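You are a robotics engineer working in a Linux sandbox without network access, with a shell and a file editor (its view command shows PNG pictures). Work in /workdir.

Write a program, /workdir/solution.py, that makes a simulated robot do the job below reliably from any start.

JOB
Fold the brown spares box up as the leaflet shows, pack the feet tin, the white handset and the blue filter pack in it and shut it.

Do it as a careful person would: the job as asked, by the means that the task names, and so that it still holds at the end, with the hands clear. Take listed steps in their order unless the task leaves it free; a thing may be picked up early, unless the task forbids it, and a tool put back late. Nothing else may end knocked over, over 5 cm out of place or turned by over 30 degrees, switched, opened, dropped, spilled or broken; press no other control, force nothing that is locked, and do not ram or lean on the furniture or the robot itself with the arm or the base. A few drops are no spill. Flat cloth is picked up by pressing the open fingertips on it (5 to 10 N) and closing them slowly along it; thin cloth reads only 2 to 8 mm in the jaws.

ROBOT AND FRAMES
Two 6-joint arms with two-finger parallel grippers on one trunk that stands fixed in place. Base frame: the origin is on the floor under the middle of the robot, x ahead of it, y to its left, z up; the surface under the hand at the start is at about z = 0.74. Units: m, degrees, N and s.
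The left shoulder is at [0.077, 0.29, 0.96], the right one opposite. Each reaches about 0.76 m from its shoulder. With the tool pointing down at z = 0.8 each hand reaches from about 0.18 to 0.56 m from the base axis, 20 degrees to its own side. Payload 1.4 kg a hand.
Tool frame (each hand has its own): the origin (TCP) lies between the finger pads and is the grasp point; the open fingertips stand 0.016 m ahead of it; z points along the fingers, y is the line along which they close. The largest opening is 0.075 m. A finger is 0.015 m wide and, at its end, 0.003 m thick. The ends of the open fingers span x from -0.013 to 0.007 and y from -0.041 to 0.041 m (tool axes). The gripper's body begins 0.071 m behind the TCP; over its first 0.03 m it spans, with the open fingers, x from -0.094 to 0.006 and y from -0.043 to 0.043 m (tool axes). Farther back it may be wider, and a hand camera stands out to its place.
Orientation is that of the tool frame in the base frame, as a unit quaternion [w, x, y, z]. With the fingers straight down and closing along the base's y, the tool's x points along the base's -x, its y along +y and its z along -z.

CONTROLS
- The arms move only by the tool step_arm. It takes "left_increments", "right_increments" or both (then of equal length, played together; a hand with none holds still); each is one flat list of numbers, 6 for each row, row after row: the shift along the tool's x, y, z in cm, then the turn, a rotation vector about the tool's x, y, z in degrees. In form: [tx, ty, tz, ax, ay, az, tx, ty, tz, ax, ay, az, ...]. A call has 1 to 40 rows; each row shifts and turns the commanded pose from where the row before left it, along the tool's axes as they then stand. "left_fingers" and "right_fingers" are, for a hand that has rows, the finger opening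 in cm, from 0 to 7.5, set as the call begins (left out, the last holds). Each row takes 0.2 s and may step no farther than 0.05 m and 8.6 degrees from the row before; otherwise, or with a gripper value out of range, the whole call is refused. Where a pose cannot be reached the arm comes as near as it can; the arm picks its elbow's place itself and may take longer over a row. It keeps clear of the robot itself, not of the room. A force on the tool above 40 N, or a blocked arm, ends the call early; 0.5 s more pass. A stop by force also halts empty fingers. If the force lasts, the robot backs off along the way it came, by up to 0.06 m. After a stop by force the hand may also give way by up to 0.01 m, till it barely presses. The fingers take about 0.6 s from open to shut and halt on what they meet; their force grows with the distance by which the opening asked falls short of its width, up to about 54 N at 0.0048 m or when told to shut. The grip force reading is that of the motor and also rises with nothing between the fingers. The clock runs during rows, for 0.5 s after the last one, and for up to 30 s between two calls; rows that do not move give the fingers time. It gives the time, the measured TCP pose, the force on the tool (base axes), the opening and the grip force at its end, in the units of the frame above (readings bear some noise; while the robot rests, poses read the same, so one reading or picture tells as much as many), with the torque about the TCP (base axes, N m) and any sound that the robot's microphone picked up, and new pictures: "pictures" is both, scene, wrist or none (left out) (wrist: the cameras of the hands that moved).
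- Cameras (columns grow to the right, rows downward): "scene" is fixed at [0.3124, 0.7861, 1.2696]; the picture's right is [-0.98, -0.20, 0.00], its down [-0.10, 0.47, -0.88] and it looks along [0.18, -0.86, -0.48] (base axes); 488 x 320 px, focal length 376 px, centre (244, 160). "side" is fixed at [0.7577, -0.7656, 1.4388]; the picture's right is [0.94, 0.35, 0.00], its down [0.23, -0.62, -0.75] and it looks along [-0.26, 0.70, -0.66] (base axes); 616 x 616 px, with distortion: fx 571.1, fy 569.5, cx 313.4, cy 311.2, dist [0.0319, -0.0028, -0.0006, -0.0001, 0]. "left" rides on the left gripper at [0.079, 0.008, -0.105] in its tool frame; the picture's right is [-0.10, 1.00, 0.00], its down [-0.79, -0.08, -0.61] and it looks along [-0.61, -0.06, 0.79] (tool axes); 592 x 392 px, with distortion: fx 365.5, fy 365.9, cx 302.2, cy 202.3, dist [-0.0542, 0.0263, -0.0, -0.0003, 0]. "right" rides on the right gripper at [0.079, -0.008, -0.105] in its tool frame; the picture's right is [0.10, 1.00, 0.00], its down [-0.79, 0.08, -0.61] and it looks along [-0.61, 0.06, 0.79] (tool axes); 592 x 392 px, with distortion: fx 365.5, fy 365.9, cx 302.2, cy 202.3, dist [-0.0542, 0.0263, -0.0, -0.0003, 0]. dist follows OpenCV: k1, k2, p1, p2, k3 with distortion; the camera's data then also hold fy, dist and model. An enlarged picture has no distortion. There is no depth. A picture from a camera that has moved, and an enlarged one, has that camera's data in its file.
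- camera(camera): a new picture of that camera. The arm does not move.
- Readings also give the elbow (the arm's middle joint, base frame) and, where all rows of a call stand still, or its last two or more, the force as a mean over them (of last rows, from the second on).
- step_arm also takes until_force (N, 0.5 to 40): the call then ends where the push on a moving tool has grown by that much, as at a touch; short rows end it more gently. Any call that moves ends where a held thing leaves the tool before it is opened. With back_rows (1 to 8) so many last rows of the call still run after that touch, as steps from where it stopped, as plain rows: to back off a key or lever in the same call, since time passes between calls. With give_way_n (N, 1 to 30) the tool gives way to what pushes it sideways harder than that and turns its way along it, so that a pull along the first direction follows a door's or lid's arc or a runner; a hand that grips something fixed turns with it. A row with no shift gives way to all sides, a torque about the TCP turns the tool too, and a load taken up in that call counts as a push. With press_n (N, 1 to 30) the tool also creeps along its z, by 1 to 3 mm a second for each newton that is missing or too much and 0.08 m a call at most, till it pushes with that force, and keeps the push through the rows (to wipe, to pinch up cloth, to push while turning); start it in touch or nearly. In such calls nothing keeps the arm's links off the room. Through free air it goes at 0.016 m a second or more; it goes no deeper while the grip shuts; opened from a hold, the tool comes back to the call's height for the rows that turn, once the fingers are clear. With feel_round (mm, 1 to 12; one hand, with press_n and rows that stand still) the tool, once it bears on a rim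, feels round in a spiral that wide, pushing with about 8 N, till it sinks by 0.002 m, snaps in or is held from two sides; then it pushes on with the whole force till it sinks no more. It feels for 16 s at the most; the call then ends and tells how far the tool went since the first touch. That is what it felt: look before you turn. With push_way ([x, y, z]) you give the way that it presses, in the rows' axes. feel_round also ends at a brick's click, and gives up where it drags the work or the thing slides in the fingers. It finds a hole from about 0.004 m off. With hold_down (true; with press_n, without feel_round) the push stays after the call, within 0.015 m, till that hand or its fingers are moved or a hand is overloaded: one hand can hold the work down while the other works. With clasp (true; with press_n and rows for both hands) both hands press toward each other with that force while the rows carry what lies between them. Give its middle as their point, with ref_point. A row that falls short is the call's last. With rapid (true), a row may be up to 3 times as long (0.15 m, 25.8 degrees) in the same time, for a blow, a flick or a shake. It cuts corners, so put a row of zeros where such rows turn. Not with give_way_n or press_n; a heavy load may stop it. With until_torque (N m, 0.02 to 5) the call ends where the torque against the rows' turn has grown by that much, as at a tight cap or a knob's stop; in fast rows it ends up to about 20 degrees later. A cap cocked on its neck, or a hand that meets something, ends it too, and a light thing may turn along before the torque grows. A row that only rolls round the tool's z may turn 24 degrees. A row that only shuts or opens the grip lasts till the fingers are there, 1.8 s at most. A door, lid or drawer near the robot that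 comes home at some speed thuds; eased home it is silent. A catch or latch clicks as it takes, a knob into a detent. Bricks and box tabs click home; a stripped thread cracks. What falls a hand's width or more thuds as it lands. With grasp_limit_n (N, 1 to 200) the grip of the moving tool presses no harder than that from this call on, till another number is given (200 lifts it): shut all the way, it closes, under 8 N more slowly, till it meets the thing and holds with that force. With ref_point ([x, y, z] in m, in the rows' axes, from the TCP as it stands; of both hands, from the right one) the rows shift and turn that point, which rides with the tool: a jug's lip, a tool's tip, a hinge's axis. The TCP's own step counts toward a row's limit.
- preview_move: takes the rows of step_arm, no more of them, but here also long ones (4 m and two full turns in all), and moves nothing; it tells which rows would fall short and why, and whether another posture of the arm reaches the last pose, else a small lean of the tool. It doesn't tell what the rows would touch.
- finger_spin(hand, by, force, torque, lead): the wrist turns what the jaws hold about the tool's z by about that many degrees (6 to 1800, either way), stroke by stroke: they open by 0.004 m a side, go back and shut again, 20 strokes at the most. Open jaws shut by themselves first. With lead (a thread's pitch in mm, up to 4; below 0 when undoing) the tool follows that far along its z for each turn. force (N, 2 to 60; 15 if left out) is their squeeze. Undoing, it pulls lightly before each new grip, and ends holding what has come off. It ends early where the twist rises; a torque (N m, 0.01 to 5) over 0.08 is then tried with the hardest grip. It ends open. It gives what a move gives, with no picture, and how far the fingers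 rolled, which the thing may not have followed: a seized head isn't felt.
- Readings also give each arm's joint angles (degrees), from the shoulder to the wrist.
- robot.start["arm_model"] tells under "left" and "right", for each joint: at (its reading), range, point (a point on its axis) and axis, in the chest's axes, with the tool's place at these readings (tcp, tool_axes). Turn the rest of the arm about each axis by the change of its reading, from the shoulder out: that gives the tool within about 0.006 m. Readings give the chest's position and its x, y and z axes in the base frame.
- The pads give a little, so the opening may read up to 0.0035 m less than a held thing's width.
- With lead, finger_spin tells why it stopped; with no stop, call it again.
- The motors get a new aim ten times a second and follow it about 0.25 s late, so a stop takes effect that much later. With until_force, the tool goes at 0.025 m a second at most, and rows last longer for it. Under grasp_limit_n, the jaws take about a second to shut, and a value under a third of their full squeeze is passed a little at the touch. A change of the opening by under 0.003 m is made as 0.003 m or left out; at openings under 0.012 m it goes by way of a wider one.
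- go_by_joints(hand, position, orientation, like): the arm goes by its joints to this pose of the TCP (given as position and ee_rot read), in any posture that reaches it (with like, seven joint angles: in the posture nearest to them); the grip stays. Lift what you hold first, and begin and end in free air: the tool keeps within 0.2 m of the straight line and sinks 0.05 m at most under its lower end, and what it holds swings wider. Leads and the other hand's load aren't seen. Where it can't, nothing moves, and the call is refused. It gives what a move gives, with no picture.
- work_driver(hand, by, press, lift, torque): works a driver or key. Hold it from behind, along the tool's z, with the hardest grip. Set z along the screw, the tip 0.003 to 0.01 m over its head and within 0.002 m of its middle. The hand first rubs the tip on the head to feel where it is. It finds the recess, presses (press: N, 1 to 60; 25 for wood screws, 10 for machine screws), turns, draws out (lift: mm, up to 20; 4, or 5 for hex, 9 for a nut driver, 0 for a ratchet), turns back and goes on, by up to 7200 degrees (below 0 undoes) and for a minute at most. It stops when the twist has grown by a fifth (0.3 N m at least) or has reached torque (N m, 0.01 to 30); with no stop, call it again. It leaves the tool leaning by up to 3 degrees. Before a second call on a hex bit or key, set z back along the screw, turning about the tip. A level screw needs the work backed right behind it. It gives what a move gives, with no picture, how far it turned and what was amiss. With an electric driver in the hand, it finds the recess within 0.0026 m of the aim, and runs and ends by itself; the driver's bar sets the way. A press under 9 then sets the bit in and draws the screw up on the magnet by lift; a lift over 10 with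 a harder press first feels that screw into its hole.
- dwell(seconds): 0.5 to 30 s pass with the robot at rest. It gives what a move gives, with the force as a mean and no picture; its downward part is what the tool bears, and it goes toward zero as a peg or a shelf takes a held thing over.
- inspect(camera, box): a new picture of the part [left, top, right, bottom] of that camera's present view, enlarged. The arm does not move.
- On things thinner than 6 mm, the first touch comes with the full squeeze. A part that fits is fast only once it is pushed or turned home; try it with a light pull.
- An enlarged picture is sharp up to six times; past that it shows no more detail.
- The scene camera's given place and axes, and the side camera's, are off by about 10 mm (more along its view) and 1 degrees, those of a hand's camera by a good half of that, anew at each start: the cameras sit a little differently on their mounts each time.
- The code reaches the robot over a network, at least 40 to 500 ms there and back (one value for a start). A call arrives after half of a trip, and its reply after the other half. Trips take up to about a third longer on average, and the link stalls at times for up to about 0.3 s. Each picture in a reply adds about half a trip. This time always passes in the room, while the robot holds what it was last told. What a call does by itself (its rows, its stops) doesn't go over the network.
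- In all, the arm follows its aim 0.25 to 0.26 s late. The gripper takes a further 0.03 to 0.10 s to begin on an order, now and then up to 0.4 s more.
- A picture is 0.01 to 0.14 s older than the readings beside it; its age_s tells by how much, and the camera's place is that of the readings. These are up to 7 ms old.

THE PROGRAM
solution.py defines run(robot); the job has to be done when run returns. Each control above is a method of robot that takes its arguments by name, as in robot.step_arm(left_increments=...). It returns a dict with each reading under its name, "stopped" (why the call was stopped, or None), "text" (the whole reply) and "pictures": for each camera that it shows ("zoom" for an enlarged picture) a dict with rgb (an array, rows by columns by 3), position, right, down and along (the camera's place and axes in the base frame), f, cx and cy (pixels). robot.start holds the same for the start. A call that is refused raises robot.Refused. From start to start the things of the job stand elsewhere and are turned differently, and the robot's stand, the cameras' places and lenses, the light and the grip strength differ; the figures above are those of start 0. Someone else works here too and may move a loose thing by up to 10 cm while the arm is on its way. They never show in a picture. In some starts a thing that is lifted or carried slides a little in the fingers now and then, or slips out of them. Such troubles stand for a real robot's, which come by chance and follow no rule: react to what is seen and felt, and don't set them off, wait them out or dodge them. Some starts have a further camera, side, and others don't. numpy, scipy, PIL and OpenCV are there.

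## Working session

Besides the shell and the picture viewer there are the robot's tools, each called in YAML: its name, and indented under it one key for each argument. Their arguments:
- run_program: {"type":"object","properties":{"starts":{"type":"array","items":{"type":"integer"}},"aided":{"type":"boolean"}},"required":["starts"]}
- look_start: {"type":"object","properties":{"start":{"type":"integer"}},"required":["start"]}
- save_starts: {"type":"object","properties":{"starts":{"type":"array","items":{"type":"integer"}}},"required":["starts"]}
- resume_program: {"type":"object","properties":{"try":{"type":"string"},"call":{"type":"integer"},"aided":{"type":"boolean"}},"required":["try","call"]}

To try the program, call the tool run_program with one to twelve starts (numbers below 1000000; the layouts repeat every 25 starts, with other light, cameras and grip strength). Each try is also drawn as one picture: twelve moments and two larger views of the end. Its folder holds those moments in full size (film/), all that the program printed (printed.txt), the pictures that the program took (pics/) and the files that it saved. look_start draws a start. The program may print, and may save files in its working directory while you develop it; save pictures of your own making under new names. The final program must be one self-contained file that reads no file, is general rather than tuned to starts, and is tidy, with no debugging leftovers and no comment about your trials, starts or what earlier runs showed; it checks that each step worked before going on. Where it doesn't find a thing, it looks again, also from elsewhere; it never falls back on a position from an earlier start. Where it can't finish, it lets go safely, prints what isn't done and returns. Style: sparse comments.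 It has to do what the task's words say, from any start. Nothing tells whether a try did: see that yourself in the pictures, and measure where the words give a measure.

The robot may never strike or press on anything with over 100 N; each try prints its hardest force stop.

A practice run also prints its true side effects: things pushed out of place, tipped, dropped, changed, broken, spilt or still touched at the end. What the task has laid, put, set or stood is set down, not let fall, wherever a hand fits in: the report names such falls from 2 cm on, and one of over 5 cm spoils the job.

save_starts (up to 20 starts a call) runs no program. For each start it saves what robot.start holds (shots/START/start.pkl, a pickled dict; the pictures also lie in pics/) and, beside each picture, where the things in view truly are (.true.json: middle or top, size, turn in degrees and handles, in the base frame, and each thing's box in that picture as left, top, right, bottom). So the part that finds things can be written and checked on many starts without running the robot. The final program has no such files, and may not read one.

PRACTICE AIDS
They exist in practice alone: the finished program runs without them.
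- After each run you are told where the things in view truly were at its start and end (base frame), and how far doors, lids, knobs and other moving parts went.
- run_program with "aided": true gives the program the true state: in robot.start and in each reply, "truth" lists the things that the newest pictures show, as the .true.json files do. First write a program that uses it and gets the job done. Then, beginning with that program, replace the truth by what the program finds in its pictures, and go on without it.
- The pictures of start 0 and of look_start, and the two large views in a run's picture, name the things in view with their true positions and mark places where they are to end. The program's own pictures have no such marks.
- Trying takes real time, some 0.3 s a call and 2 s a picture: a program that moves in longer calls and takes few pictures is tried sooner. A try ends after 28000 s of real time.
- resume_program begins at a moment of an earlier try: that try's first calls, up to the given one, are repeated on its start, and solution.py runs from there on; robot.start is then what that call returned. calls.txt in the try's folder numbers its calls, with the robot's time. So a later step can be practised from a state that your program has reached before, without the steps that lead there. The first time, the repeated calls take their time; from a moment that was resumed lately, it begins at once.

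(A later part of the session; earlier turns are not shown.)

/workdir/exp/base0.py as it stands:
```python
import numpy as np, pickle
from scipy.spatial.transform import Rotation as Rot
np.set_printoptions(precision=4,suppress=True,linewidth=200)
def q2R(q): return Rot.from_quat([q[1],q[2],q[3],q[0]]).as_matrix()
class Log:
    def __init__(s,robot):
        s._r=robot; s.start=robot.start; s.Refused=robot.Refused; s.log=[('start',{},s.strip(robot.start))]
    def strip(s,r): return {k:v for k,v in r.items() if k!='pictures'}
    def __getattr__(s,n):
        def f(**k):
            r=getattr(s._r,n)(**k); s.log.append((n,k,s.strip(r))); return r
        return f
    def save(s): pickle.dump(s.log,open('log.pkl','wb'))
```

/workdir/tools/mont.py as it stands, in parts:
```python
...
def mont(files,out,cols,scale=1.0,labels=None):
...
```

```bash
cd /workdir; ls runs/004_start1 runs/004_start1/pics; python3 - <<'E'
import pickle,numpy as np
np.set_printoptions(precision=1,suppress=True,linewidth=200)
L=pickle.load(open('runs/004_start1/log.pkl','rb'))
p0=np.array(L[0][2]['left_position'])
for n,k,r in L:
    if 'left_position' in r and n!='preview_move':
        print(n[:4],k.get('left_increments',[])[:3],len(k.get('left_increments',[]))//6,r['t'],(np.array(r['left_position'])-p0)*1000,r['left_force'],r['left_joint angles'],len(r.get('truth',[])))
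    else: print(n,{a:b for a,b in r.items() if a!='truth'})
print(L[-1][2]['text'])
E
```

```text
runs/004_start1:
calls.txt
film
film.png
log.pkl
pics
printed.txt
solution.py

runs/004_start1/pics:
000_left.json
000_left.png
000_right.json
000_right.png
000_scene.json
000_scene.png
000_side.json
000_side.png
075_left.json
075_left.png
075_right.json
075_right.png
075_scene.json
075_scene.png
076_left.json
076_left.png
077_zoom.json
077_zoom.png
078_zoom.json
078_zoom.png
star [] 0 0.0 [0. 0. 0.] [-0.3, 1.2, 0.4] [2.1, 8.5, 0.0, 86.7, 84.2, 91.0, 1.9] 16
step [0, 0, 0] 2 1.0 [0.  0.4 0. ] [0.4, 0.3, 0.0] [2.1, 8.5, 0.0, 86.7, 84.2, 91.1, 1.8] 16
step [0, 0, 0] 2 2.0 [0.  0.4 0. ] [-0.7, 0.0, 0.2] [2.1, 8.5, 0.0, 86.7, 84.2, 91.1, 1.8] 16
step [0, 0, 0] 2 3.0 [0.  0.4 0. ] [-0.4, 0.2, 0.7] [2.1, 8.5, 0.0, 86.7, 84.2, 91.1, 1.8] 16
step [0, 0, 2] 4 4.4 [ -2.3   0.5 -73.1] [0.2, 0.4, 0.8] [2.1, 8.5, 0.0, 103.4, 68.1, 91.1, 1.9] 16
step [0, 0, 0] 2 5.4 [  1.8   0.3 -73.7] [0.0, 0.2, 1.5] [2.1, 8.5, 0.0, 103.4, 67.1, 91.1, 1.9] 16
step [0, 0, -2] 4 6.8 [ 4.1  0.4 -5.1] [-1.5, 0.6, -1.3] [2.1, 8.5, 0.0, 87.7, 82.3, 91.1, 1.8] 16
step [0, 0, 0] 2 7.8 [-0.5  0.4 -4.4] [-1.3, -0.4, -1.4] [2.1, 8.5, 0.0, 87.7, 83.5, 91.1, 1.8] 16
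step [-2, 0, 0] 4 9.2 [58.8 -0.9 -0.2] [-3.6, 0.6, -1.4] [1.9, 21.5, 0.0, 69.9, 87.0, 91.1, 1.8] 16
step [0, 0, 0] 2 10.2 [58.3 -0.7 -0.1] [-2.2, 0.4, -2.0] [1.9, 21.5, 0.0, 69.9, 87.1, 91.1, 1.8] 16
step [2, 0, 0] 4 11.6 [-22.    0.8  -1.9] [1.5, 1.0, 2.6] [2.2, 5.1, 0.0, 91.2, 84.7, 91.1, 1.9] 16
step [0, 0, 0] 2 12.6 [-19.7   0.8  -2.6] [3.2, 0.3, 1.8] [2.2, 5.1, 0.0, 91.3, 84.2, 91.1, 1.9] 16
step [0, 2, 0] 4 14.0 [-27.8  78.5  -2.2] [-1.5, -1.3, -1.3] [-13.3, 5.1, 0.0, 91.2, 84.1, 91.2, -12.4] 16
step [0, 0, 0] 2 15.0 [-27.8  79.4  -1.9] [-1.8, -1.2, -1.1] [-13.3, 5.2, 0.0, 91.2, 84.1, 91.2, -13.3] 16
step [0, -2, 0] 4 16.4 [-19.1   3.8  -1.8] [0.9, -0.1, 0.5] [1.7, 5.1, 0.0, 91.2, 84.2, 91.1, 0.2] 16
step [0, 0, 0] 2 17.4 [-19.5   3.4  -2.1] [2.0, -0.5, 1.0] [1.8, 5.1, 0.0, 91.2, 84.2, 91.1, 1.0] 16
step [0, 0.1, 0] 1 18.2 [-19.5   3.5  -2.1] [1.5, 0.1, 0.3] [1.7, 5.1, 0.0, 91.2, 84.2, 91.1, 1.0] 16
step [0, 0.1, 0] 1 19.0 [-19.6   3.7  -2.1] [2.0, 0.4, 1.7] [1.7, 5.1, 0.0, 91.2, 84.2, 91.1, 1.0] 16
step [0, 0.1, 0] 1 19.8 [-19.3   4.2  -1.9] [2.3, 0.0, -0.1] [1.6, 5.1, 0.0, 91.2, 84.1, 91.1, 1.0] 16
step [0, 0.1, 0] 1 20.6 [-19.4   4.7  -2.2] [1.9, -0.4, 0.7] [1.5, 5.1, 0.0, 91.2, 84.1, 91.1, 0.9] 16
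step [0, 0.1, 0] 1 21.4 [-19.4   4.8  -2.2] [1.1, -0.1, 1.3] [1.4, 5.0, 0.0, 91.2, 84.1, 91.1, 0.9] 16
step [0, 0.1, 0] 1 22.2 [-19.4   5.   -2.3] [2.0, -1.4, 1.8] [1.4, 5.0, 0.0, 91.3, 84.1, 91.1, 0.9] 16
step [0, 0.1, 0] 1 23.0 [-19.5   5.1  -2.3] [1.2, -0.3, 1.3] [1.4, 5.0, 0.0, 91.3, 84.1, 91.1, 0.9] 16
step [0, 0.1, 0] 1 23.8 [-19.7   6.4  -2.2] [2.2, -0.6, 0.9] [1.1, 5.0, 0.0, 91.3, 84.1, 91.1, 0.9] 16
step [0, -0.1, 0] 1 24.6 [-19.7   6.3  -2.3] [1.3, -1.1, 0.7] [1.1, 5.0, 0.0, 91.3, 84.1, 91.1, 0.9] 16
step [0, -0.1, 0] 1 25.4 [-19.8   6.1  -2.3] [0.8, 0.3, 1.5] [1.2, 5.0, 0.0, 91.3, 84.1, 91.1, 0.9] 16
step [0, -0.1, 0] 1 26.2 [-19.8   6.   -2.3] [1.5, 0.5, 1.0] [1.2, 5.0, 0.0, 91.3, 84.1, 91.1, 0.9] 16
step [0, -0.1, 0] 1 27.0 [-19.8   5.4  -2.4] [1.5, -0.9, 1.5] [1.4, 5.0, 0.0, 91.3, 84.1, 91.1, 0.9] 16
step [0, -0.1, 0] 1 27.8 [-19.8   5.3  -2.4] [1.8, -0.6, 1.0] [1.4, 5.0, 0.0, 91.3, 84.1, 91.1, 0.9] 16
step [0, -0.1, 0] 1 28.6 [-19.9   5.   -2.4] [1.7, -0.2, 1.1] [1.4, 5.0, 0.0, 91.4, 84.1, 91.1, 1.0] 16
step [0, -0.1, 0] 1 29.4 [-19.8   4.4  -2.6] [2.0, 0.8, 2.0] [1.5, 5.0, 0.0, 91.4, 84.1, 91.1, 1.0] 16
step [0, -0.1, 0] 1 30.2 [-20.    3.7  -2.4] [1.0, 0.3, -0.4] [1.6, 5.0, 0.0, 91.4, 84.1, 91.1, 1.1] 16
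step [0.1, 0, 0] 1 31.0 [-20.1   3.3  -2.4] [2.3, 0.4, 1.4] [1.7, 5.0, 0.0, 91.4, 84.1, 91.1, 1.2] 16
step [0.1, 0, 0] 1 31.8 [-20.4   3.2  -2.6] [2.1, -0.5, 1.0] [1.7, 4.9, 0.0, 91.5, 84.1, 91.1, 1.2] 16
step [0.1, 0, 0] 1 32.6 [-21.7   3.2  -3.3] [2.0, 0.2, 2.0] [1.8, 4.8, 0.0, 91.8, 84.1, 91.1, 1.2] 16
step [0.1, 0, 0] 1 33.4 [-23.3   3.3  -3.6] [2.6, 0.4, 1.7] [1.8, 4.5, 0.0, 92.2, 84.1, 91.1, 1.2] 16
step [0.1, 0, 0] 1 34.2 [-24.2   3.3  -2.7] [1.9, 0.5, 2.0] [1.8, 4.2, 0.0, 92.3, 84.1, 91.1, 1.2] 16
step [0.1, 0, 0] 1 35.0 [-24.6   3.3  -3. ] [2.0, 0.2, 1.6] [1.8, 4.2, 0.0, 92.4, 84.1, 91.1, 1.2] 16
step [0.1, 0, 0] 1 35.8 [-25.8   3.2  -3.3] [2.9, 0.8, 1.5] [1.8, 3.8, 0.0, 92.8, 84.1, 91.1, 1.2] 16
step [0.1, 0, 0] 1 36.6 [-27.2   3.   -3.1] [2.2, 0.2, 1.6] [1.8, 3.6, 0.0, 93.1, 84.1, 91.1, 1.2] 16
step [-0.1, 0, 0] 1 37.4 [-27.3   3.   -3.2] [2.3, 0.6, 0.0] [1.8, 3.6, 0.0, 93.1, 84.0, 91.1, 1.2] 16
step [-0.1, 0, 0] 1 38.2 [-27.3   3.   -3.3] [0.7, 0.3, 1.3] [1.8, 3.6, 0.0, 93.1, 84.0, 91.1, 1.2] 16
step [-0.1, 0, 0] 1 39.0 [-27.2   3.   -3.3] [0.5, -0.7, 0.9] [1.8, 3.6, 0.0, 93.1, 84.0, 91.1, 1.2] 16
step [-0.1, 0, 0] 1 39.8 [-27.3   2.9  -3.3] [-0.4, 0.8, 0.4] [1.8, 3.6, 0.0, 93.1, 84.0, 91.1, 1.2] 16
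step [-0.1, 0, 0] 1 40.6 [-27.2   2.9  -3.3] [0.3, 1.3, 0.5] [1.8, 3.6, 0.0, 93.1, 84.0, 91.1, 1.2] 16
step [-0.1, 0, 0] 1 41.4 [-27.1   2.8  -3.4] [-0.5, 0.1, -0.6] [1.8, 3.6, 0.0, 93.1, 84.0, 91.1, 1.2] 16
step [-0.1, 0, 0] 1 42.2 [-27.1   2.9  -3.4] [-0.6, -0.5, -0.5] [1.8, 3.6, 0.0, 93.1, 84.0, 91.1, 1.2] 16
step [-0.1, 0, 0] 1 43.0 [-26.9   2.8  -3.4] [-1.5, 0.4, -0.9] [1.8, 3.6, 0.0, 93.0, 84.0, 91.1, 1.2] 16
step [0, 0, 0.1] 1 43.8 [-26.9   2.8  -3.4] [-1.9, 0.3, -0.9] [1.8, 3.6, 0.0, 93.0, 84.0, 91.1, 1.2] 16
step [0, 0, 0.1] 1 44.6 [-26.7   2.8  -3.4] [-1.2, 0.5, -0.8] [1.9, 3.6, 0.0, 93.0, 84.0, 91.1, 1.2] 16
step [0, 0, 0.1] 1 45.4 [-25.7   2.8  -3.4] [-0.6, 1.2, -1.2] [1.9, 3.6, 0.0, 93.0, 83.7, 91.1, 1.2] 16
step [0, 0, 0.1] 1 46.2 [-24.6   2.9  -3.5] [0.6, 0.4, -0.7] [1.9, 3.6, 0.0, 93.0, 83.5, 91.1, 1.2] 16
step [0, 0, 0.1] 1 47.0 [-23.5   2.7  -3.6] [0.1, 0.5, 0.1] [1.9, 3.6, 0.0, 93.0, 83.2, 91.1, 1.2] 16
step [0, 0, 0.1] 1 47.8 [-22.6   2.8  -4. ] [0.2, 0.5, 0.4] [1.9, 3.6, 0.0, 93.1, 83.0, 91.1, 1.2] 16
step [0, 0, 0.1] 1 48.6 [-22.2   2.8  -4.1] [1.4, 0.6, 1.5] [1.9, 3.6, 0.0, 93.1, 82.9, 91.1, 1.2] 16
step [0, 0, 0.1] 1 49.4 [-21.3   2.6  -4.2] [0.6, 0.4, 0.6] [1.9, 3.6, 0.0, 93.1, 82.7, 91.1, 1.2] 16
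step [0, 0, -0.1] 1 50.2 [-21.2   2.5  -4.2] [0.5, 0.3, 1.2] [1.9, 3.6, 0.0, 93.1, 82.6, 91.1, 1.2] 16
step [0, 0, -0.1] 1 51.0 [-21.2   2.5  -4.2] [0.3, 0.2, 1.4] [1.9, 3.6, 0.0, 93.1, 82.6, 91.1, 1.3] 16
step [0, 0, -0.1] 1 51.8 [-21.3   2.5  -4.2] [-0.6, -0.1, 0.6] [1.9, 3.6, 0.0, 93.1, 82.7, 91.1, 1.2] 16
step [0, 0, -0.1] 1 52.6 [-21.4   2.5  -4.2] [0.3, 0.6, -0.5] [1.9, 3.6, 0.0, 93.1, 82.7, 91.1, 1.2] 16
step [0, 0, -0.1] 1 53.4 [-21.5   2.5  -4.1] [-0.1, 0.7, -0.6] [1.9, 3.6, 0.0, 93.1, 82.7, 91.1, 1.2] 16
step [0, 0, -0.1] 1 54.2 [-21.6   2.2  -4. ] [-0.5, 0.7, -1.5] [2.0, 3.6, 0.0, 93.1, 82.8, 91.1, 1.4] 16
step [0, 0, -0.1] 1 55.0 [-21.8   2.2  -3.9] [-0.8, -1.1, -1.0] [2.0, 3.6, 0.0, 93.0, 82.8, 91.1, 1.4] 16
step [0, 0, -0.1] 1 55.8 [-21.8   2.3  -4.1] [-0.3, 0.7, -1.5] [2.0, 3.7, 0.0, 93.0, 82.9, 91.1, 1.4] 16
preview_move {'stopped': None, 'text': 'left hand would fall short: row 1 (row 1: joint 4 at its end (1 is at the shoulder); short by 0.417 m and 0.0 degrees; no clear posture reaches the last pose from here)', 'left hand would fall short': 'row 1 (row 1: joint 4 at its end (1 is at the shoulder); short by 0.417 m and 0.0 degrees; no clear posture reaches the last pose from here)'}
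preview_move {'stopped': None, 'text': 'every row is in reach', 'every row is in reach': ''}
step [0, 0, 0] 11 58.9 [-17.8   1.   -2.7] [1.9, -0.6, 0.9] [12.2, -3.3, 0.0, 99.9, 82.9, 91.0, -74.0] 16
camera {'stopped': None, 'text': 'taken', 'taken': ''}
inspect {'stopped': None, 'text': '1.98 times; it has an f, cx and cy of its own', '1.98 times; it has an f, cx and cy of its own': ''}
inspect {'stopped': None, 'text': '0.97 times; it has an f, cx and cy of its own', '0.97 times; it has an f, cx and cy of its own': ''}
dwel [] 0 60.5 [-17.3   1.   -2.9] [1.7, 0.5, 0.9] [12.2, -3.3, 0.0, 100.0, 82.9, 91.0, -74.8] 16
t: 60.5
left_position: [0.3097, 0.2924, 1.0151]
left_ee_rot: [-0.002, 0.688, 0.725, 0.01]
left_force: [1.7, 0.5, 0.9]
left_mean force: [1.86, -0.06, 0.78]
left_ft_torque: [-0.03, 0.03, 0.03]
left_gripper_width: 0.075
left_finger_force: 0.1
left_joint angles: [12.2, -3.3, 0.0, 100.0, 82.9, 91.0, -74.8]
left_elbow: [0.0652, 0.299, 1.2239]
right_position: [0.2689, -0.0122, 0.9088]
right_ee_rot: [0.002, -0.012, 1.0, 0.018]
right_force: [0.7, 0.2, 1.4]
right_mean force: [-0.21, -0.3, 0.91]
right_ft_torque: [0.0, 0.03, 0.0]
right_gripper_width: 0.075
right_finger_force: 0.0
right_joint angles: [48.3, 24.6, 0.0, 90.9, 62.8, 88.8, 46.9]
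right_elbow: [0.146, -0.2031, 1.2]
chest position: [-0.0001, 0.0, 0.96]
chest axes: [[1.0, 0.0, 0.0], [0.0, 1.0, 0.0], [0.0, 0.0, 1.0]]
```

```bash
cd /workdir; python3 - <<'E'
import pickle,numpy as np
from scipy.spatial.transform import Rotation as Rot
np.set_printoptions(precision=4,suppress=True,linewidth=200)
def fk(m,q):
    T=np.eye(4);pts=[];ax=[]
    for i in range(7):
        a=np.array(m['axis'][i]);
        if not a.any(): continue
        a/=np.linalg.norm(a);p=np.array(m['point'][i])
        pts.append(T[:3,:3]@p+T[:3,3]);ax.append(T[:3,:3]@a)
        R=Rot.from_rotvec(a*np.radians(q[i]-m['at'][i])).as_matrix()
        E=np.eye(4);E[:3,:3]=R;E[:3,3]=p-R@p;T=T@E
    return T[:3,:3]@m['tcp']+T[:3,3],T[:3,:3]@np.array(m['tool_axes']).T,np.array(pts),np.array(ax)
for s in (0,1,2):
  d=pickle.load(open(f'shots/{s}/start.pkl','rb'))
  for h in ('left','right')[:2 if s==0 else 1]:
    p,R,pts,ax=fk(d['arm_model'][h],[0,0,0,90,0,90,0])
    print(s,h,p,R.ravel());print(np.c_[pts,ax])
L=pickle.load(open('runs/004_start1/log.pkl','rb'))
m=L[0][2]['arm_model']['left']
for n,k,r in L[:17:2]+L[-1:]:
    p,R,_,_=fk(m,r['left_joint angles']);print((p+r['chest position']-np.array(r['left_position']))*1000)
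for s in range(25):
  d=pickle.load(open(f'shots/{s}/start.pkl','rb')); print(s,d['left_position'],d['right_position'],end='; ')
E
```

```text
0 left [0.5654 0.3    0.28  ] [-0.      0.0001  1.      0.0001  1.     -0.0001 -1.     -0.      0.    ]
[[ 0.06    0.3    -0.0409  0.      0.     -1.    ]
 [ 0.08    0.3     0.      0.0001  1.      0.    ]
 [ 0.08    0.3     0.264   0.0001  1.     -0.    ]
 [ 0.325   0.3     0.324   0.0001  1.     -0.    ]
 [ 0.3991  0.3     0.3634  0.      0.      1.    ]
 [ 0.4343  0.2999  0.324  -1.      0.0001 -0.    ]]
0 right [ 0.5652 -0.3     0.2799] [-0.0002 -0.0001  1.     -0.      1.      0.     -1.      0.     -0.0002]
[[ 0.06   -0.3    -0.0409  0.      0.      1.    ]
 [ 0.08   -0.3     0.     -0.0001  1.      0.    ]
 [ 0.0801 -0.3     0.264  -0.0001  1.      0.    ]
 [ 0.325  -0.3     0.324  -0.0001  1.     -0.    ]
 [ 0.399  -0.3     0.3634 -0.0002  0.0001 -1.    ]
 [ 0.4343 -0.3     0.324   1.      0.     -0.0002]]
1 left [0.5654 0.3    0.2799] [-0.     -0.      1.     -0.      1.      0.0001 -1.     -0.     -0.    ]
[[ 0.06    0.3    -0.0409  0.      0.     -1.    ]
 [ 0.08    0.2999  0.     -0.      1.      0.    ]
 [ 0.08    0.3     0.264  -0.      1.     -0.    ]
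 [ 0.325   0.3     0.324  -0.      1.     -0.    ]
 [ 0.3991  0.3     0.3635  0.     -0.      1.    ]
 [ 0.4343  0.3     0.3239 -1.     -0.0001  0.    ]]
2 left [0.5654 0.2999 0.28  ] [ 0.0001 -0.      1.      0.0001  1.      0.0001 -1.      0.0001  0.    ]
[[ 0.06    0.3    -0.0409  0.      0.     -1.    ]
 [ 0.08    0.3    -0.     -0.      1.      0.    ]
 [ 0.08    0.3     0.264  -0.      1.     -0.    ]
 [ 0.325   0.3     0.324  -0.      1.     -0.    ]
 [ 0.3991  0.3     0.3635 -0.0001 -0.0001  1.    ]
 [ 0.4344  0.3     0.324  -1.     -0.0001 -0.    ]]
[-0.2753  0.231  -0.1319]
[-0.2645  0.1978 -0.1277]
[-0.2095  0.1033  0.1398]
[ 0.0375  0.0366 -0.0103]
[-0.1658  0.4788  0.3781]
[0.1517 0.0831 0.0793]
[-0.0736 -0.098   0.1126]
[-0.5856  0.4663 -0.4072]
[-0.1968  0.1524 -0.119 ]
[-0.5933  0.1165 -0.1826]
0 [0.3143, 0.1222, 0.9507] [0.3439, -0.1848, 0.9518]; 1 [0.327, 0.2914, 1.018] [0.2688, -0.0144, 0.9528]; 2 [0.3136, 0.1093, 0.9511] [0.3546, -0.1711, 0.9518]; 3 [0.3051, 0.2559, 0.9809] [0.3264, -0.0774, 0.9517]; 4 [0.2002, 0.5227, 1.0242] [0.27, -0.043, 0.9497]; 5 [0.31, 0.1345, 0.9501] [0.3122, -0.1121, 0.9516]; 6 [0.3123, 0.2475, 1.0036] [0.2725, -0.0413, 0.9491]; 7 [0.2867, 0.5667, 0.9508] [0.3187, -0.0947, 0.9507]; 8 [0.3418, 0.2056, 0.9507] [0.2701, -0.0356, 0.9509]; 9 [0.3362, 0.213, 0.9501] [0.3131, -0.1116, 0.9507]; 10 [0.3272, 0.2254, 0.9971] [0.2615, -0.0795, 0.9817]; 11 [0.2887, 0.1729, 0.9967] [0.2693, -0.0543, 0.9492]; 12 [0.3152, 0.2783, 0.9496] [0.2697, 0.0206, 0.9521]; 13 [0.3174, 0.2384, 0.9499] [0.269, 0.0071, 0.9785]; 14 [0.2942, 0.2673, 0.9493] [0.2729, -0.0192, 0.9746]; 15 [0.383, 0.1921, 0.9513] [0.3156, -0.1074, 0.9812]; 16 [0.3295, 0.221, 0.9796] [0.2719, -0.0273, 0.9492]; 17 [0.328, 0.2252, 0.9944] [0.3163, -0.1038, 0.9502]; 18 [0.3525, 0.1791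, 0.9497] [0.2695, -0.0428, 0.95]; 19 [0.3151, 0.2443, 0.9834] [0.2678, -0.0198, 0.952]; 20 [0.2611, 0.0889, 0.9908] [0.3413, -0.1953, 0.9503]; 21 [0.301, 0.335, 0.9488] [0.2701, 0.0359, 0.9506]; 22 [0.2777, 0.2855, 0.9498] [0.2706, -0.0341, 0.9516]; 23 [0.2304, 0.4957, 0.9964] [0.321, -0.0836, 0.9506]; 24 [0.3208, 0.2348, 1.015] [0.2692, -0.0053, 0.9511]; 
```

```bash
cd /workdir; cat > tools/cam.py <<'E'
import numpy as np, cv2, json, glob
def proj(c,P):
    P=np.asarray(P,float)-c['position']
    z=P@np.asarray(c['along']);x=P@np.asarray(c['right'])/z;y=P@np.asarray(c['down'])/z
    if 'dist' in c:
        k1,k2,p1,p2,k3=c['dist'];r2=np.minimum(x*x+y*y,3);g=1+k1*r2+k2*r2**2+k3*r2**3
        x,y=x*g+2*p1*x*y+p2*(r2+2*x*x),y*g+p1*(r2+2*y*y)+2*p2*x*y
    uv=np.stack([c['f']*x+c['cx'],c.get('fy',c['f'])*y+c['cy']],-1)
    uv[z<0.01]=-1e4
    return uv
def ortho(c,O,ex,ey,w,h,res):
    u,v=np.meshgrid(np.arange(w),np.arange(h))
    P=np.asarray(O)+u[...,None]*res*np.asarray(ex)+v[...,None]*res*np.asarray(ey)
    uv=(proj(c,P)-0.5).astype(np.float32)
    return cv2.remap(c['rgb'],uv[...,0],uv[...,1],cv2.INTER_LINEAR)
def load(f):
    c=json.load(open(f[:-4]+'.json'));c={k:(np.array(v) if isinstance(v,list) else v) for k,v in c.items()}
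    c['rgb']=cv2.imread(f)[...,::-1].copy();return c
def truth(s):
    T={}
    for f in glob.glob(f'/workdir/shots/{s}/pics/*.true.json'):
        for t in json.load(open(f))['things']: T[t['name']]=t
    return T
E
python3 - <<'E'
import sys,pickle;sys.path.insert(0,'tools')
from cam import *;from mont import mont
ims=[]
for s in range(25):
    d=pickle.load(open(f'shots/{s}/start.pkl','rb'))
    a=[ortho(d['pictures'][c],[0.95,0.7,0.74],[0,-1,0],[-1,0,0],400,270,0.0035) for c in('side','scene')]
    im=np.maximum(a[0],(a[1]*0.7).astype(np.uint8))
    px=lambda x,y:(int((0.7-y)/.0035),int((0.95-x)/.0035))
    for y in(.3,-.3): cv2.circle(im,px(.06,y),int(.52/.0035),(0,255,0),1)
    for x in (.2,.3,.4,.5): cv2.line(im,px(x,.02),px(x,-.02),(255,0,0),1)
    ims.append(im)
mont(ims,'view/a.png',5)
E
```

```text
(no output)
```

View /workdir/view/a.png

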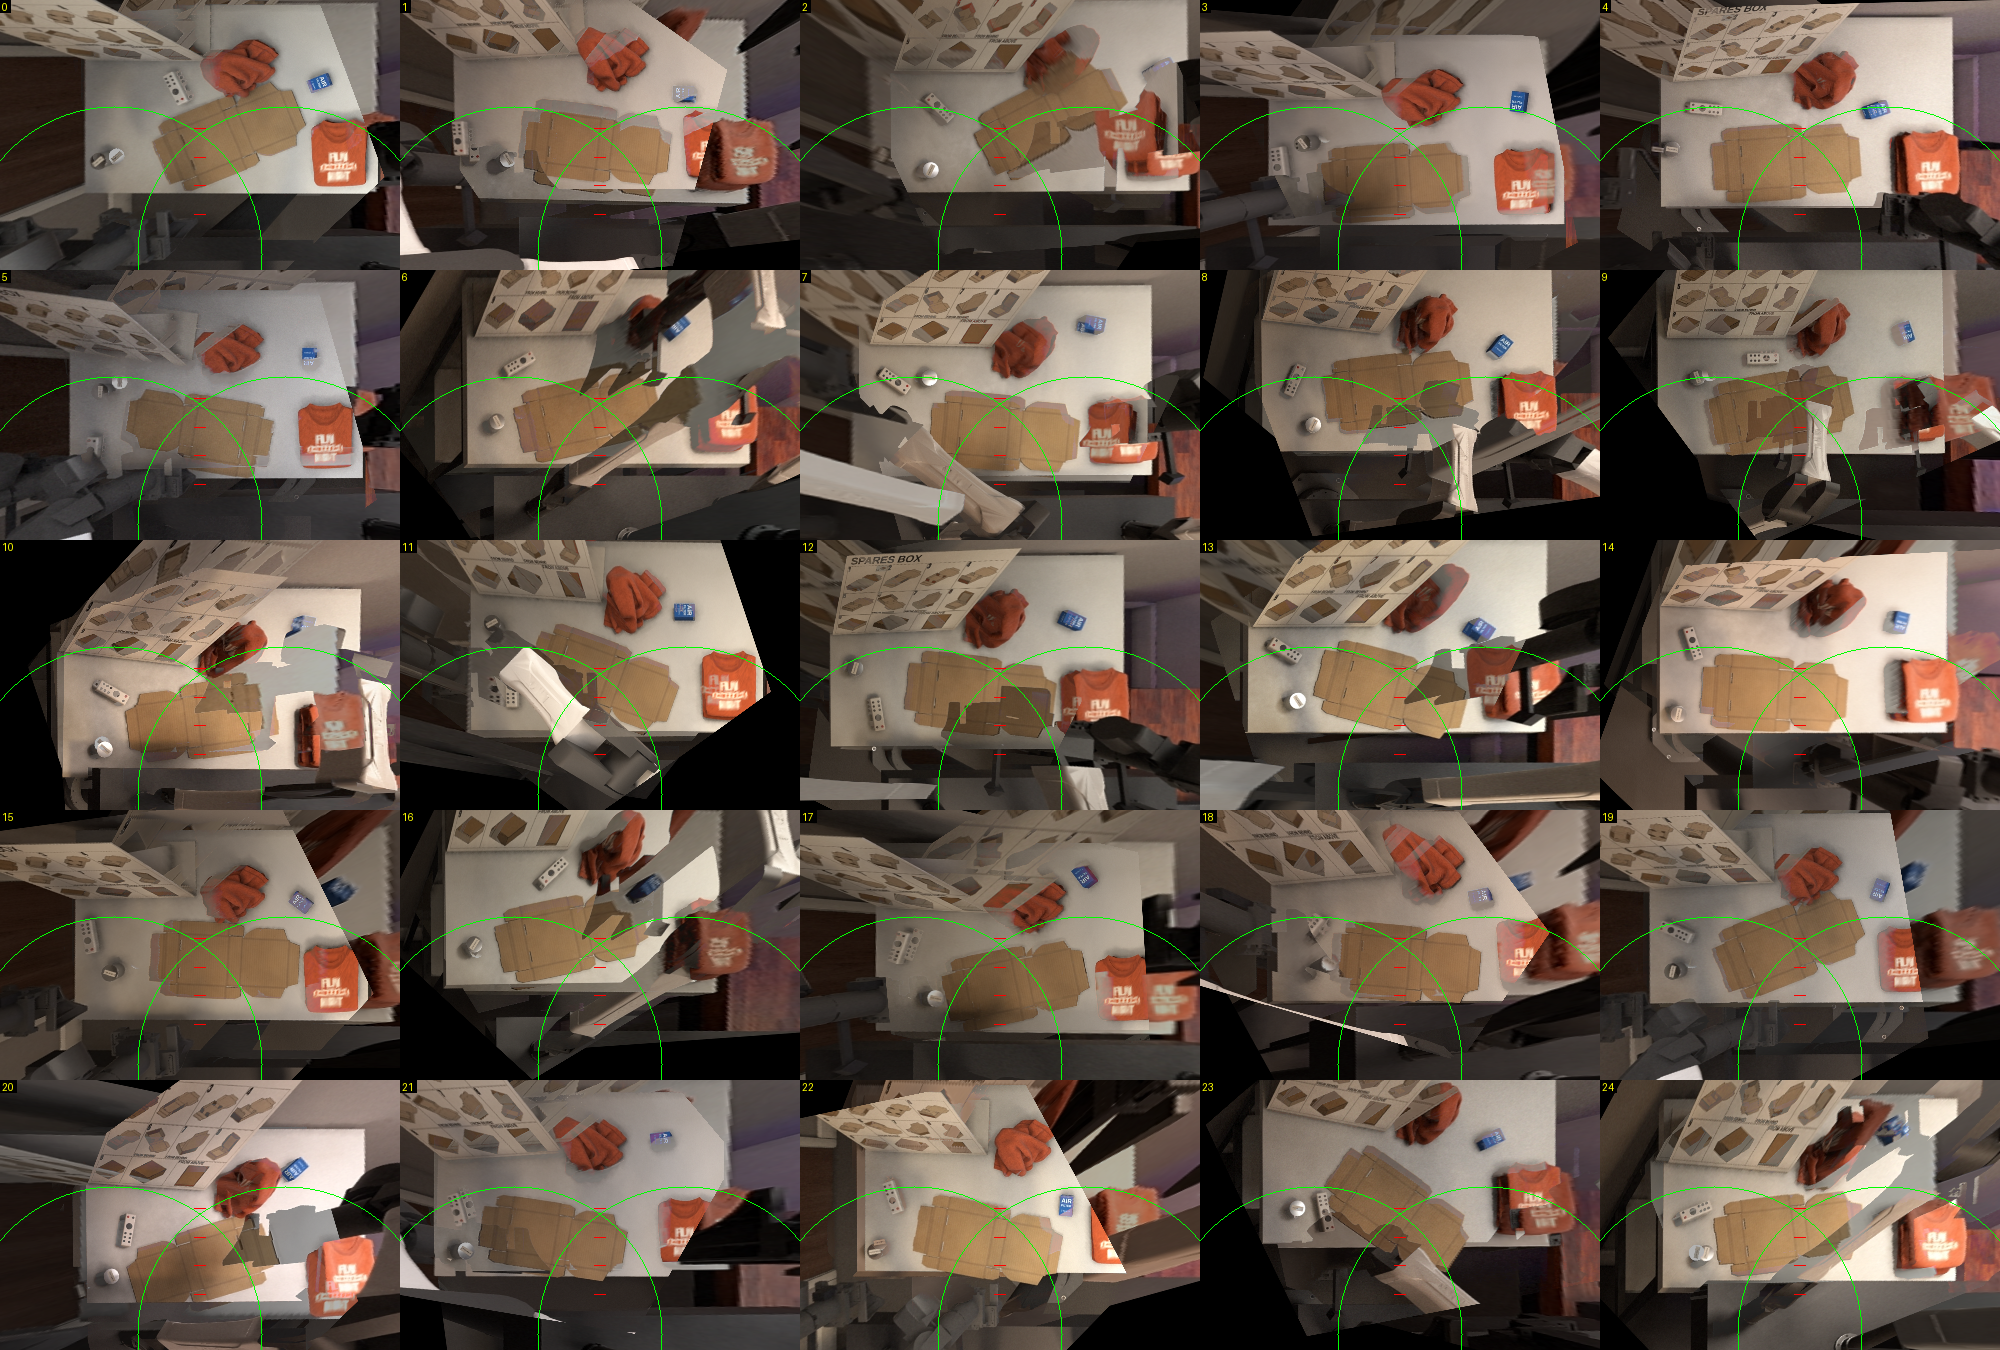

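```bash
cd /workdir; cat > exp/kin.py <<'E'
SIDE={'left':1,'right':-1}
LO=np.radians([-140,-88,14.5,-88,-88,-118]);HI=np.radians([140,118,175,88,88,118])
def rot(axis,a):
    c,s=np.cos(a),np.sin(a);i,j=(axis+1)%3,(axis+2)%3
    R=np.eye(3);R[i,i]=R[j,j]=c;R[j,i]=s;R[i,j]=-s;return R
MT=np.array([[0,0,1.],[0,1,0],[-1,0,0]])
def fk(h,q,full=False):
    p=np.array([0.06,0.3*SIDE[h],0.96]);R=np.eye(3);P=[];A=[]
    for ax,a,l in zip((2,1,1,1,2,0),q-np.array([0,0,np.pi/2,0,0,0]),([.02,0,0],[0,0,.264],[.245,0,.06],[.0741,0,0],[0,0,0],[.1663,0,-.044])):
        P.append(p);A.append(R[:,ax]);R=R@rot(ax,a);p=p+R@l
    if full:
        P=np.array(P);A=np.array(A);return p,R@MT,np.r_[np.cross(A,p-P).T,A.T],P,A
    return p,R@MT
def ik(h,p,R):
    W=p-R@[.044,0,.1663]-[0.06,0.3*SIDE[h],0.96]
    a1=np.arctan2(W[1],W[0]);L=rot(2,-a1)@R@MT.T;d=L[:,0]
    a5=np.arcsin(np.clip(d[1],-1,1));ph=np.arctan2(-d[2],d[0])
    E=rot(2,-a5)@rot(1,-ph)@L;a6=np.arctan2(E[2,1],E[1,1])
    r=np.hypot(W[0],W[1])-.02-.0741*np.cos(ph);z=W[2]+.0741*np.sin(ph)
    l1,l2=.264,np.hypot(.245,.06);c=(r*r+z*z-l1*l1-l2*l2)/(2*l1*l2)
    e=np.arccos(np.clip(c,-1,1))-max(c-1,0)*3
    a2=np.arctan2(r,z)-np.arctan2(l2*np.sin(e),l1+l2*np.cos(e));a3=e+np.arctan2(.06,.245)
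    return np.array([a1,a2,a3,ph-a2-a3+np.pi/2,a5,a6])
def margin(h,p,R):
    q=ik(h,p,R);return np.degrees(min((q-LO).min(),(HI-q).min()))
def ori(yaw,tilt=0,tdir=0):
    # yaw 0: camera toward the robot; tool z leans by tilt toward heading tdir
    t=np.radians(tdir)
    return Rot.from_rotvec(np.radians(tilt)*np.array([np.sin(t),-np.cos(t),0])).as_matrix()@rot(2,np.radians(yaw))@np.diag([-1.,1,-1])
class Bot:
    def __init__(s,R):
        s.R=R;s.r=R.start;s.cmd={h:s.pose(h) for h in SIDE}
    def pose(s,h): return np.array(s.r[h+'_position']),q2R(s.r[h+'_ee_rot'])
    def go(s,step=0.03,hold=1,fingers={},**k):
        G={h:k.pop(h) for h in SIDE if h in k};n=1
        for h,(p,R) in G.items():
            if margin(h,np.array(p),R)<0: print('UNREACH',h,p,np.degrees(ik(h,np.array(p),R)));return None
            n=max(n,np.linalg.norm(p-s.cmd[h][0])/step,np.degrees(Rot.from_matrix(s.cmd[h][1].T@R).magnitude())/7)
        n=int(np.ceil(n))
        for h,(p,R) in G.items():
            p0,R0=s.cmd[h];w=Rot.from_matrix(R0.T@R).as_rotvec()/n;rows=[]
            for i in range(n): rows+=list((R0@Rot.from_rotvec(w*i).as_matrix()).T@(p-p0)/n*100)+list(np.degrees(w))
            k[h+'_increments']=[float(v) for v in rows]+[0]*6*hold;s.cmd[h]=(np.array(p),R)
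            if h in fingers:k[h+'_fingers']=fingers[h]
        s.r=s.R.step_arm(**k);s.R.log[-1][2]['cmd']=dict(s.cmd)
        if s.r['stopped']: print('STOP',s.r['stopped'])
        return s.r
E
cat exp/base0.py exp/kin.py - > solution.py <<'E'
def run(robot):
    R=Log(robot);B=Bot(R);rng=np.random.default_rng(0)
    try:
        c=np.array([t for t in robot.start['truth'] if t['name']=='brown spares box'][0]['centre'])
        park={h:(np.array([.27,.42*SIDE[h],.95]),ori(0)) for h in SIDE}
        B.go(**park)
        if abs(c[0]-.451)<.002:
            for b in ([210,240,310,340],[285,240,385,340],[205,315,305,415],[285,315,385,415],[205,375,305,475],[285,375,385,475],[180,240,410,470]):
                R.inspect(camera='side',box=b)
        for h in SIDE:
            n=0
            while n<22:
                p=np.array([rng.uniform(.33,.55),rng.uniform(-.15,.12)+.05*SIDE[h],rng.uniform(.79,.92)])
                hd=np.degrees(np.arctan2(p[1]-.3*SIDE[h],p[0]-.06))
                O=ori(hd+rng.uniform(-100,100),rng.uniform(0,30),hd+rng.uniform(-100,100))
                cam=p+O@[.079,0,-.105];al=O@[-.4,0,.9];hit=cam+al*(0.74-cam[2])/al[2]
                p0,R0=B.cmd[h];w=Rot.from_matrix(R0.T@O).as_rotvec()
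                if np.linalg.norm(hit-c-[0,-.05,0])>.1 or min(margin(h,p0+(p-p0)*t,R0@Rot.from_rotvec(w*t).as_matrix()) for t in np.linspace(.1,1,10))<6: continue
                B.go(**{h:(p,O)},hold=3,pictures='wrist');n+=1
            B.go(**{h:(np.array([.35,.2*SIDE[h],.93]),ori(0))})
            B.go(**{h:park[h]})
    finally: R.save()
E
```

```text
(no output)
```

run_program:
  starts: [0,7]
  aided: true

```text
start 0: the program ran to its end; ended at 170 s after 56 calls; force stops 0; side effects: none; picture: runs/005_start0/film.png
truly, at the start (base frame, m): brown spares box middle [0.451, -0.047, 0.742], turned -158.0 degrees; feet tin middle [0.399, 0.304, 0.752], turned -49.0 degrees; brown spares box inside top [0.451, -0.048, 0.744], turned -158.0 degrees; white handset middle [0.643, 0.059, 0.748], turned 117.0 degrees; blue filter pack middle [0.663, -0.431, 0.75], turned -158.0 degrees; brown spares box right back ear middle [0.39, -0.188, 0.742], turned to -0.0 degrees (shut 90.0, open 0.0); brown spares box inner wall middle [0.391, 0.102, 0.742], turned to -0.0 degrees (shut 90.0, open 0.0); brown spares box right side middle [0.349, -0.088, 0.742], turned to 0.1 degrees (shut 90.0, open 0.0); brown spares box wall top middle [0.4, 0.079, 0.742], turned to -0.0 degrees (shut 90.0, open 0.0); brown spares box right front ear middle [0.308, 0.016, 0.742], turned to 0.0 degrees (shut 90.0, open 0.0); brown spares box front wall middle [0.41, 0.055, 0.742], turned to -0.0 degrees (shut 90.0, open 0.0); brown spares box right lid wing middle [0.44, -0.285, 0.742], turned to 0.0 degrees (shut 90.0, open 0.0); brown spares box back wall middle [0.492, -0.148, 0.742], turned to 0.0 degrees (shut 90.0, open 0.0); brown spares box left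 front ear middle [0.51, 0.098, 0.743], turned to -0.0 degrees (shut 90.0, open 0.0); brown spares box lid middle [0.531, -0.245, 0.742], turned to -0.0 degrees (shut 90.0, open 0.0); brown spares box left back ear middle [0.592, -0.107, 0.743], turned to -0.0 degrees (shut 90.0, open 0.0)
truly, at the end (base frame, m): brown spares box middle [0.451, -0.047, 0.742], turned -158.0 degrees; feet tin middle [0.399, 0.304, 0.752], turned -49.0 degrees; brown spares box inside top [0.451, -0.048, 0.744], turned -158.0 degrees; white handset middle [0.643, 0.059, 0.748], turned 117.0 degrees; blue filter pack middle [0.663, -0.431, 0.75], turned -158.0 degrees; folded orange t-shirt middle [0.433, -0.508, 0.771], turned -89.0 degrees; folded orange t-shirt middle [0.431, -0.505, 0.75], turned -91.0 degrees; brown spares box right lid wing middle [0.44, -0.285, 0.742], turned to 0.0 degrees (shut 90.0, open 0.0); brown spares box right back ear middle [0.39, -0.188, 0.742], turned to -0.0 degrees (shut 90.0, open 0.0); brown spares box lid flap middle [0.568, -0.337, 0.742], turned to -0.0 degrees (shut 90.0, open 0.0); brown spares box lid middle [0.531, -0.245, 0.742], turned to -0.0 degrees (shut 90.0, open 0.0); brown spares box inner wall middle [0.391, 0.102, 0.742], turned to -0.0 degrees (shut 90.0, open 0.0); brown spares box right side middle [0.349, -0.088, 0.742], turned to 0.1 degrees (shut 90.0, open 0.0); brown spares box back wall middle [0.492, -0.148, 0.742], turned to 0.0 degrees (shut 90.0, open 0.0); brown spares box wall top middle [0.4, 0.079, 0.742], turned to -0.0 degrees (shut 90.0, open 0.0); brown spares box front wall middle [0.41, 0.055, 0.742], turned to -0.0 degrees (shut 90.0, open 0.0)
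truly, parts that move: brown spares box right back ear turns from 90 (shut) to 0 (open) degrees: -0 at the start, -0 to -0 on the way, -0 at the end; brown spares box inner wall turns from 90 (shut) to 0 (open) degrees: -0 at the start, -0 to -0 on the way, -0 at the end; brown spares box right side turns from 90 (shut) to 0 (open) degrees: 0.1 at the start, 0.1 to 0.1 on the way, 0.1 at the end; brown spares box wall top turns from 90 (shut) to 0 (open) degrees: -0 at the start, -0 to -0 on the way, -0 at the end; brown spares box right front ear turns from 90 (shut) to 0 (open) degrees: 0 at the start, 0 to 0 on the way, 0 at the end; brown spares box front wall turns from 90 (shut) to 0 (open) degrees: -0 at the start, -0 to -0 on the way, -0 at the end; brown spares box right lid wing turns from 90 (shut) to 0 (open) degrees: 0 at the start, 0 to 0 on the way, 0 at the end; brown spares box back wall turns from 90 (shut) to 0 (open) degrees: 0 at the start, 0 to 0 on the way, 0 at the end

start 7: the program ran to its end; ended at 189 s after 49 calls; force stops 0; side effects: none; picture: runs/005_start7/film.png
truly, at the start (base frame, m): brown spares box middle [0.382, 0.06, 0.741], turned 174.0 degrees; feet tin middle [0.56, 0.257, 0.752], turned 84.0 degrees; brown spares box inside top [0.382, 0.058, 0.743], turned 174.0 degrees; white handset middle [0.553, 0.37, 0.748], turned 144.0 degrees; blue filter pack middle [0.742, -0.308, 0.75], turned 169.0 degrees; brown spares box lid middle [0.361, -0.152, 0.741], turned to -0.0 degrees (shut 90.0, open 0.0); brown spares box back wall middle [0.371, -0.049, 0.741], turned to -0.0 degrees (shut 90.0, open 0.0); brown spares box right lid wing middle [0.262, -0.146, 0.741], turned to 0.0 degrees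 (shut 90.0, open 0.0); brown spares box right back ear middle [0.263, -0.038, 0.741], turned to 0.0 degrees (shut 90.0, open 0.0); brown spares box left lid wing middle [0.459, -0.165, 0.741], turned to 0.0 degrees (shut 90.0, open 0.0); brown spares box lid flap middle [0.351, -0.251, 0.741], turned to 0.0 degrees (shut 90.0, open 0.0); brown spares box left back ear middle [0.479, -0.059, 0.741], turned to 0.0 degrees (shut 90.0, open 0.0); brown spares box right side middle [0.273, 0.07, 0.741], turned to 0.0 degrees (shut 90.0, open 0.0); brown spares box left side middle [0.49, 0.049, 0.741], turned to 0.0 degrees (shut 90.0, open 0.0); brown spares box front wall middle [0.392, 0.169, 0.741], turned to -0.0 degrees (shut 90.0, open 0.0); brown spares box right front ear middle [0.284, 0.182, 0.741], turned to -0.0 degrees (shut 90.0, open 0.0)
truly, at the end (base frame, m): brown spares box middle [0.382, 0.06, 0.741], turned 174.0 degrees; feet tin middle [0.56, 0.257, 0.752], turned 84.0 degrees; brown spares box inside top [0.382, 0.058, 0.743], turned 174.0 degrees; white handset middle [0.553, 0.37, 0.748], turned 144.0 degrees; blue filter pack middle [0.742, -0.308, 0.75], turned 169.0 degrees; folded orange t-shirt middle [0.383, -0.408, 0.771], turned -89.0 degrees; folded orange t-shirt middle [0.381, -0.405, 0.75], turned -91.0 degrees; brown spares box lid flap middle [0.351, -0.251, 0.741], turned to 0.0 degrees (shut 90.0, open 0.0); brown spares box inner wall middle [0.397, 0.22, 0.741], turned to 0.0 degrees (shut 90.0, open 0.0); brown spares box right front ear middle [0.284, 0.182, 0.741], turned to -0.0 degrees (shut 90.0, open 0.0); brown spares box wall top middle [0.395, 0.194, 0.741], turned to 0.0 degrees (shut 90.0, open 0.0); brown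 spares box right lid wing middle [0.262, -0.146, 0.741], turned to 0.0 degrees (shut 90.0, open 0.0); brown spares box lid middle [0.361, -0.152, 0.741], turned to -0.0 degrees (shut 90.0, open 0.0); brown spares box front wall middle [0.392, 0.169, 0.741], turned to -0.0 degrees (shut 90.0, open 0.0); brown spares box left lid wing middle [0.459, -0.165, 0.741], turned to 0.0 degrees (shut 90.0, open 0.0); brown spares box left front ear middle [0.501, 0.16, 0.741], turned to -0.0 degrees (shut 90.0, open 0.0)
truly, parts that move: brown spares box lid turns from 90 (shut) to 0 (open) degrees: -0 at the start, -0 to -0 on the way, -0 at the end; brown spares box back wall turns from 90 (shut) to 0 (open) degrees: -0 at the start, -0 to -0 on the way, -0 at the end; brown spares box right lid wing turns from 90 (shut) to 0 (open) degrees: 0 at the start, 0 to 0 on the way, 0 at the end; brown spares box right back ear turns from 90 (shut) to 0 (open) degrees: 0 at the start, 0 to 0 on the way, 0 at the end; brown spares box left lid wing turns from 90 (shut) to 0 (open) degrees: 0 at the start, 0 to 0 on the way, 0 at the end; brown spares box lid flap turns from 90 (shut) to 0 (open) degrees: 0 at the start, 0 to 0 on the way, 0 at the end; brown spares box left back ear turns from 90 (shut) to 0 (open) degrees: 0 at the start, 0 to 0 on the way, 0 at the end; brown spares box right side turns from 90 (shut) to 0 (open) degrees: 0 at the start, 0 to 0 on the way, 0 at the end
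```

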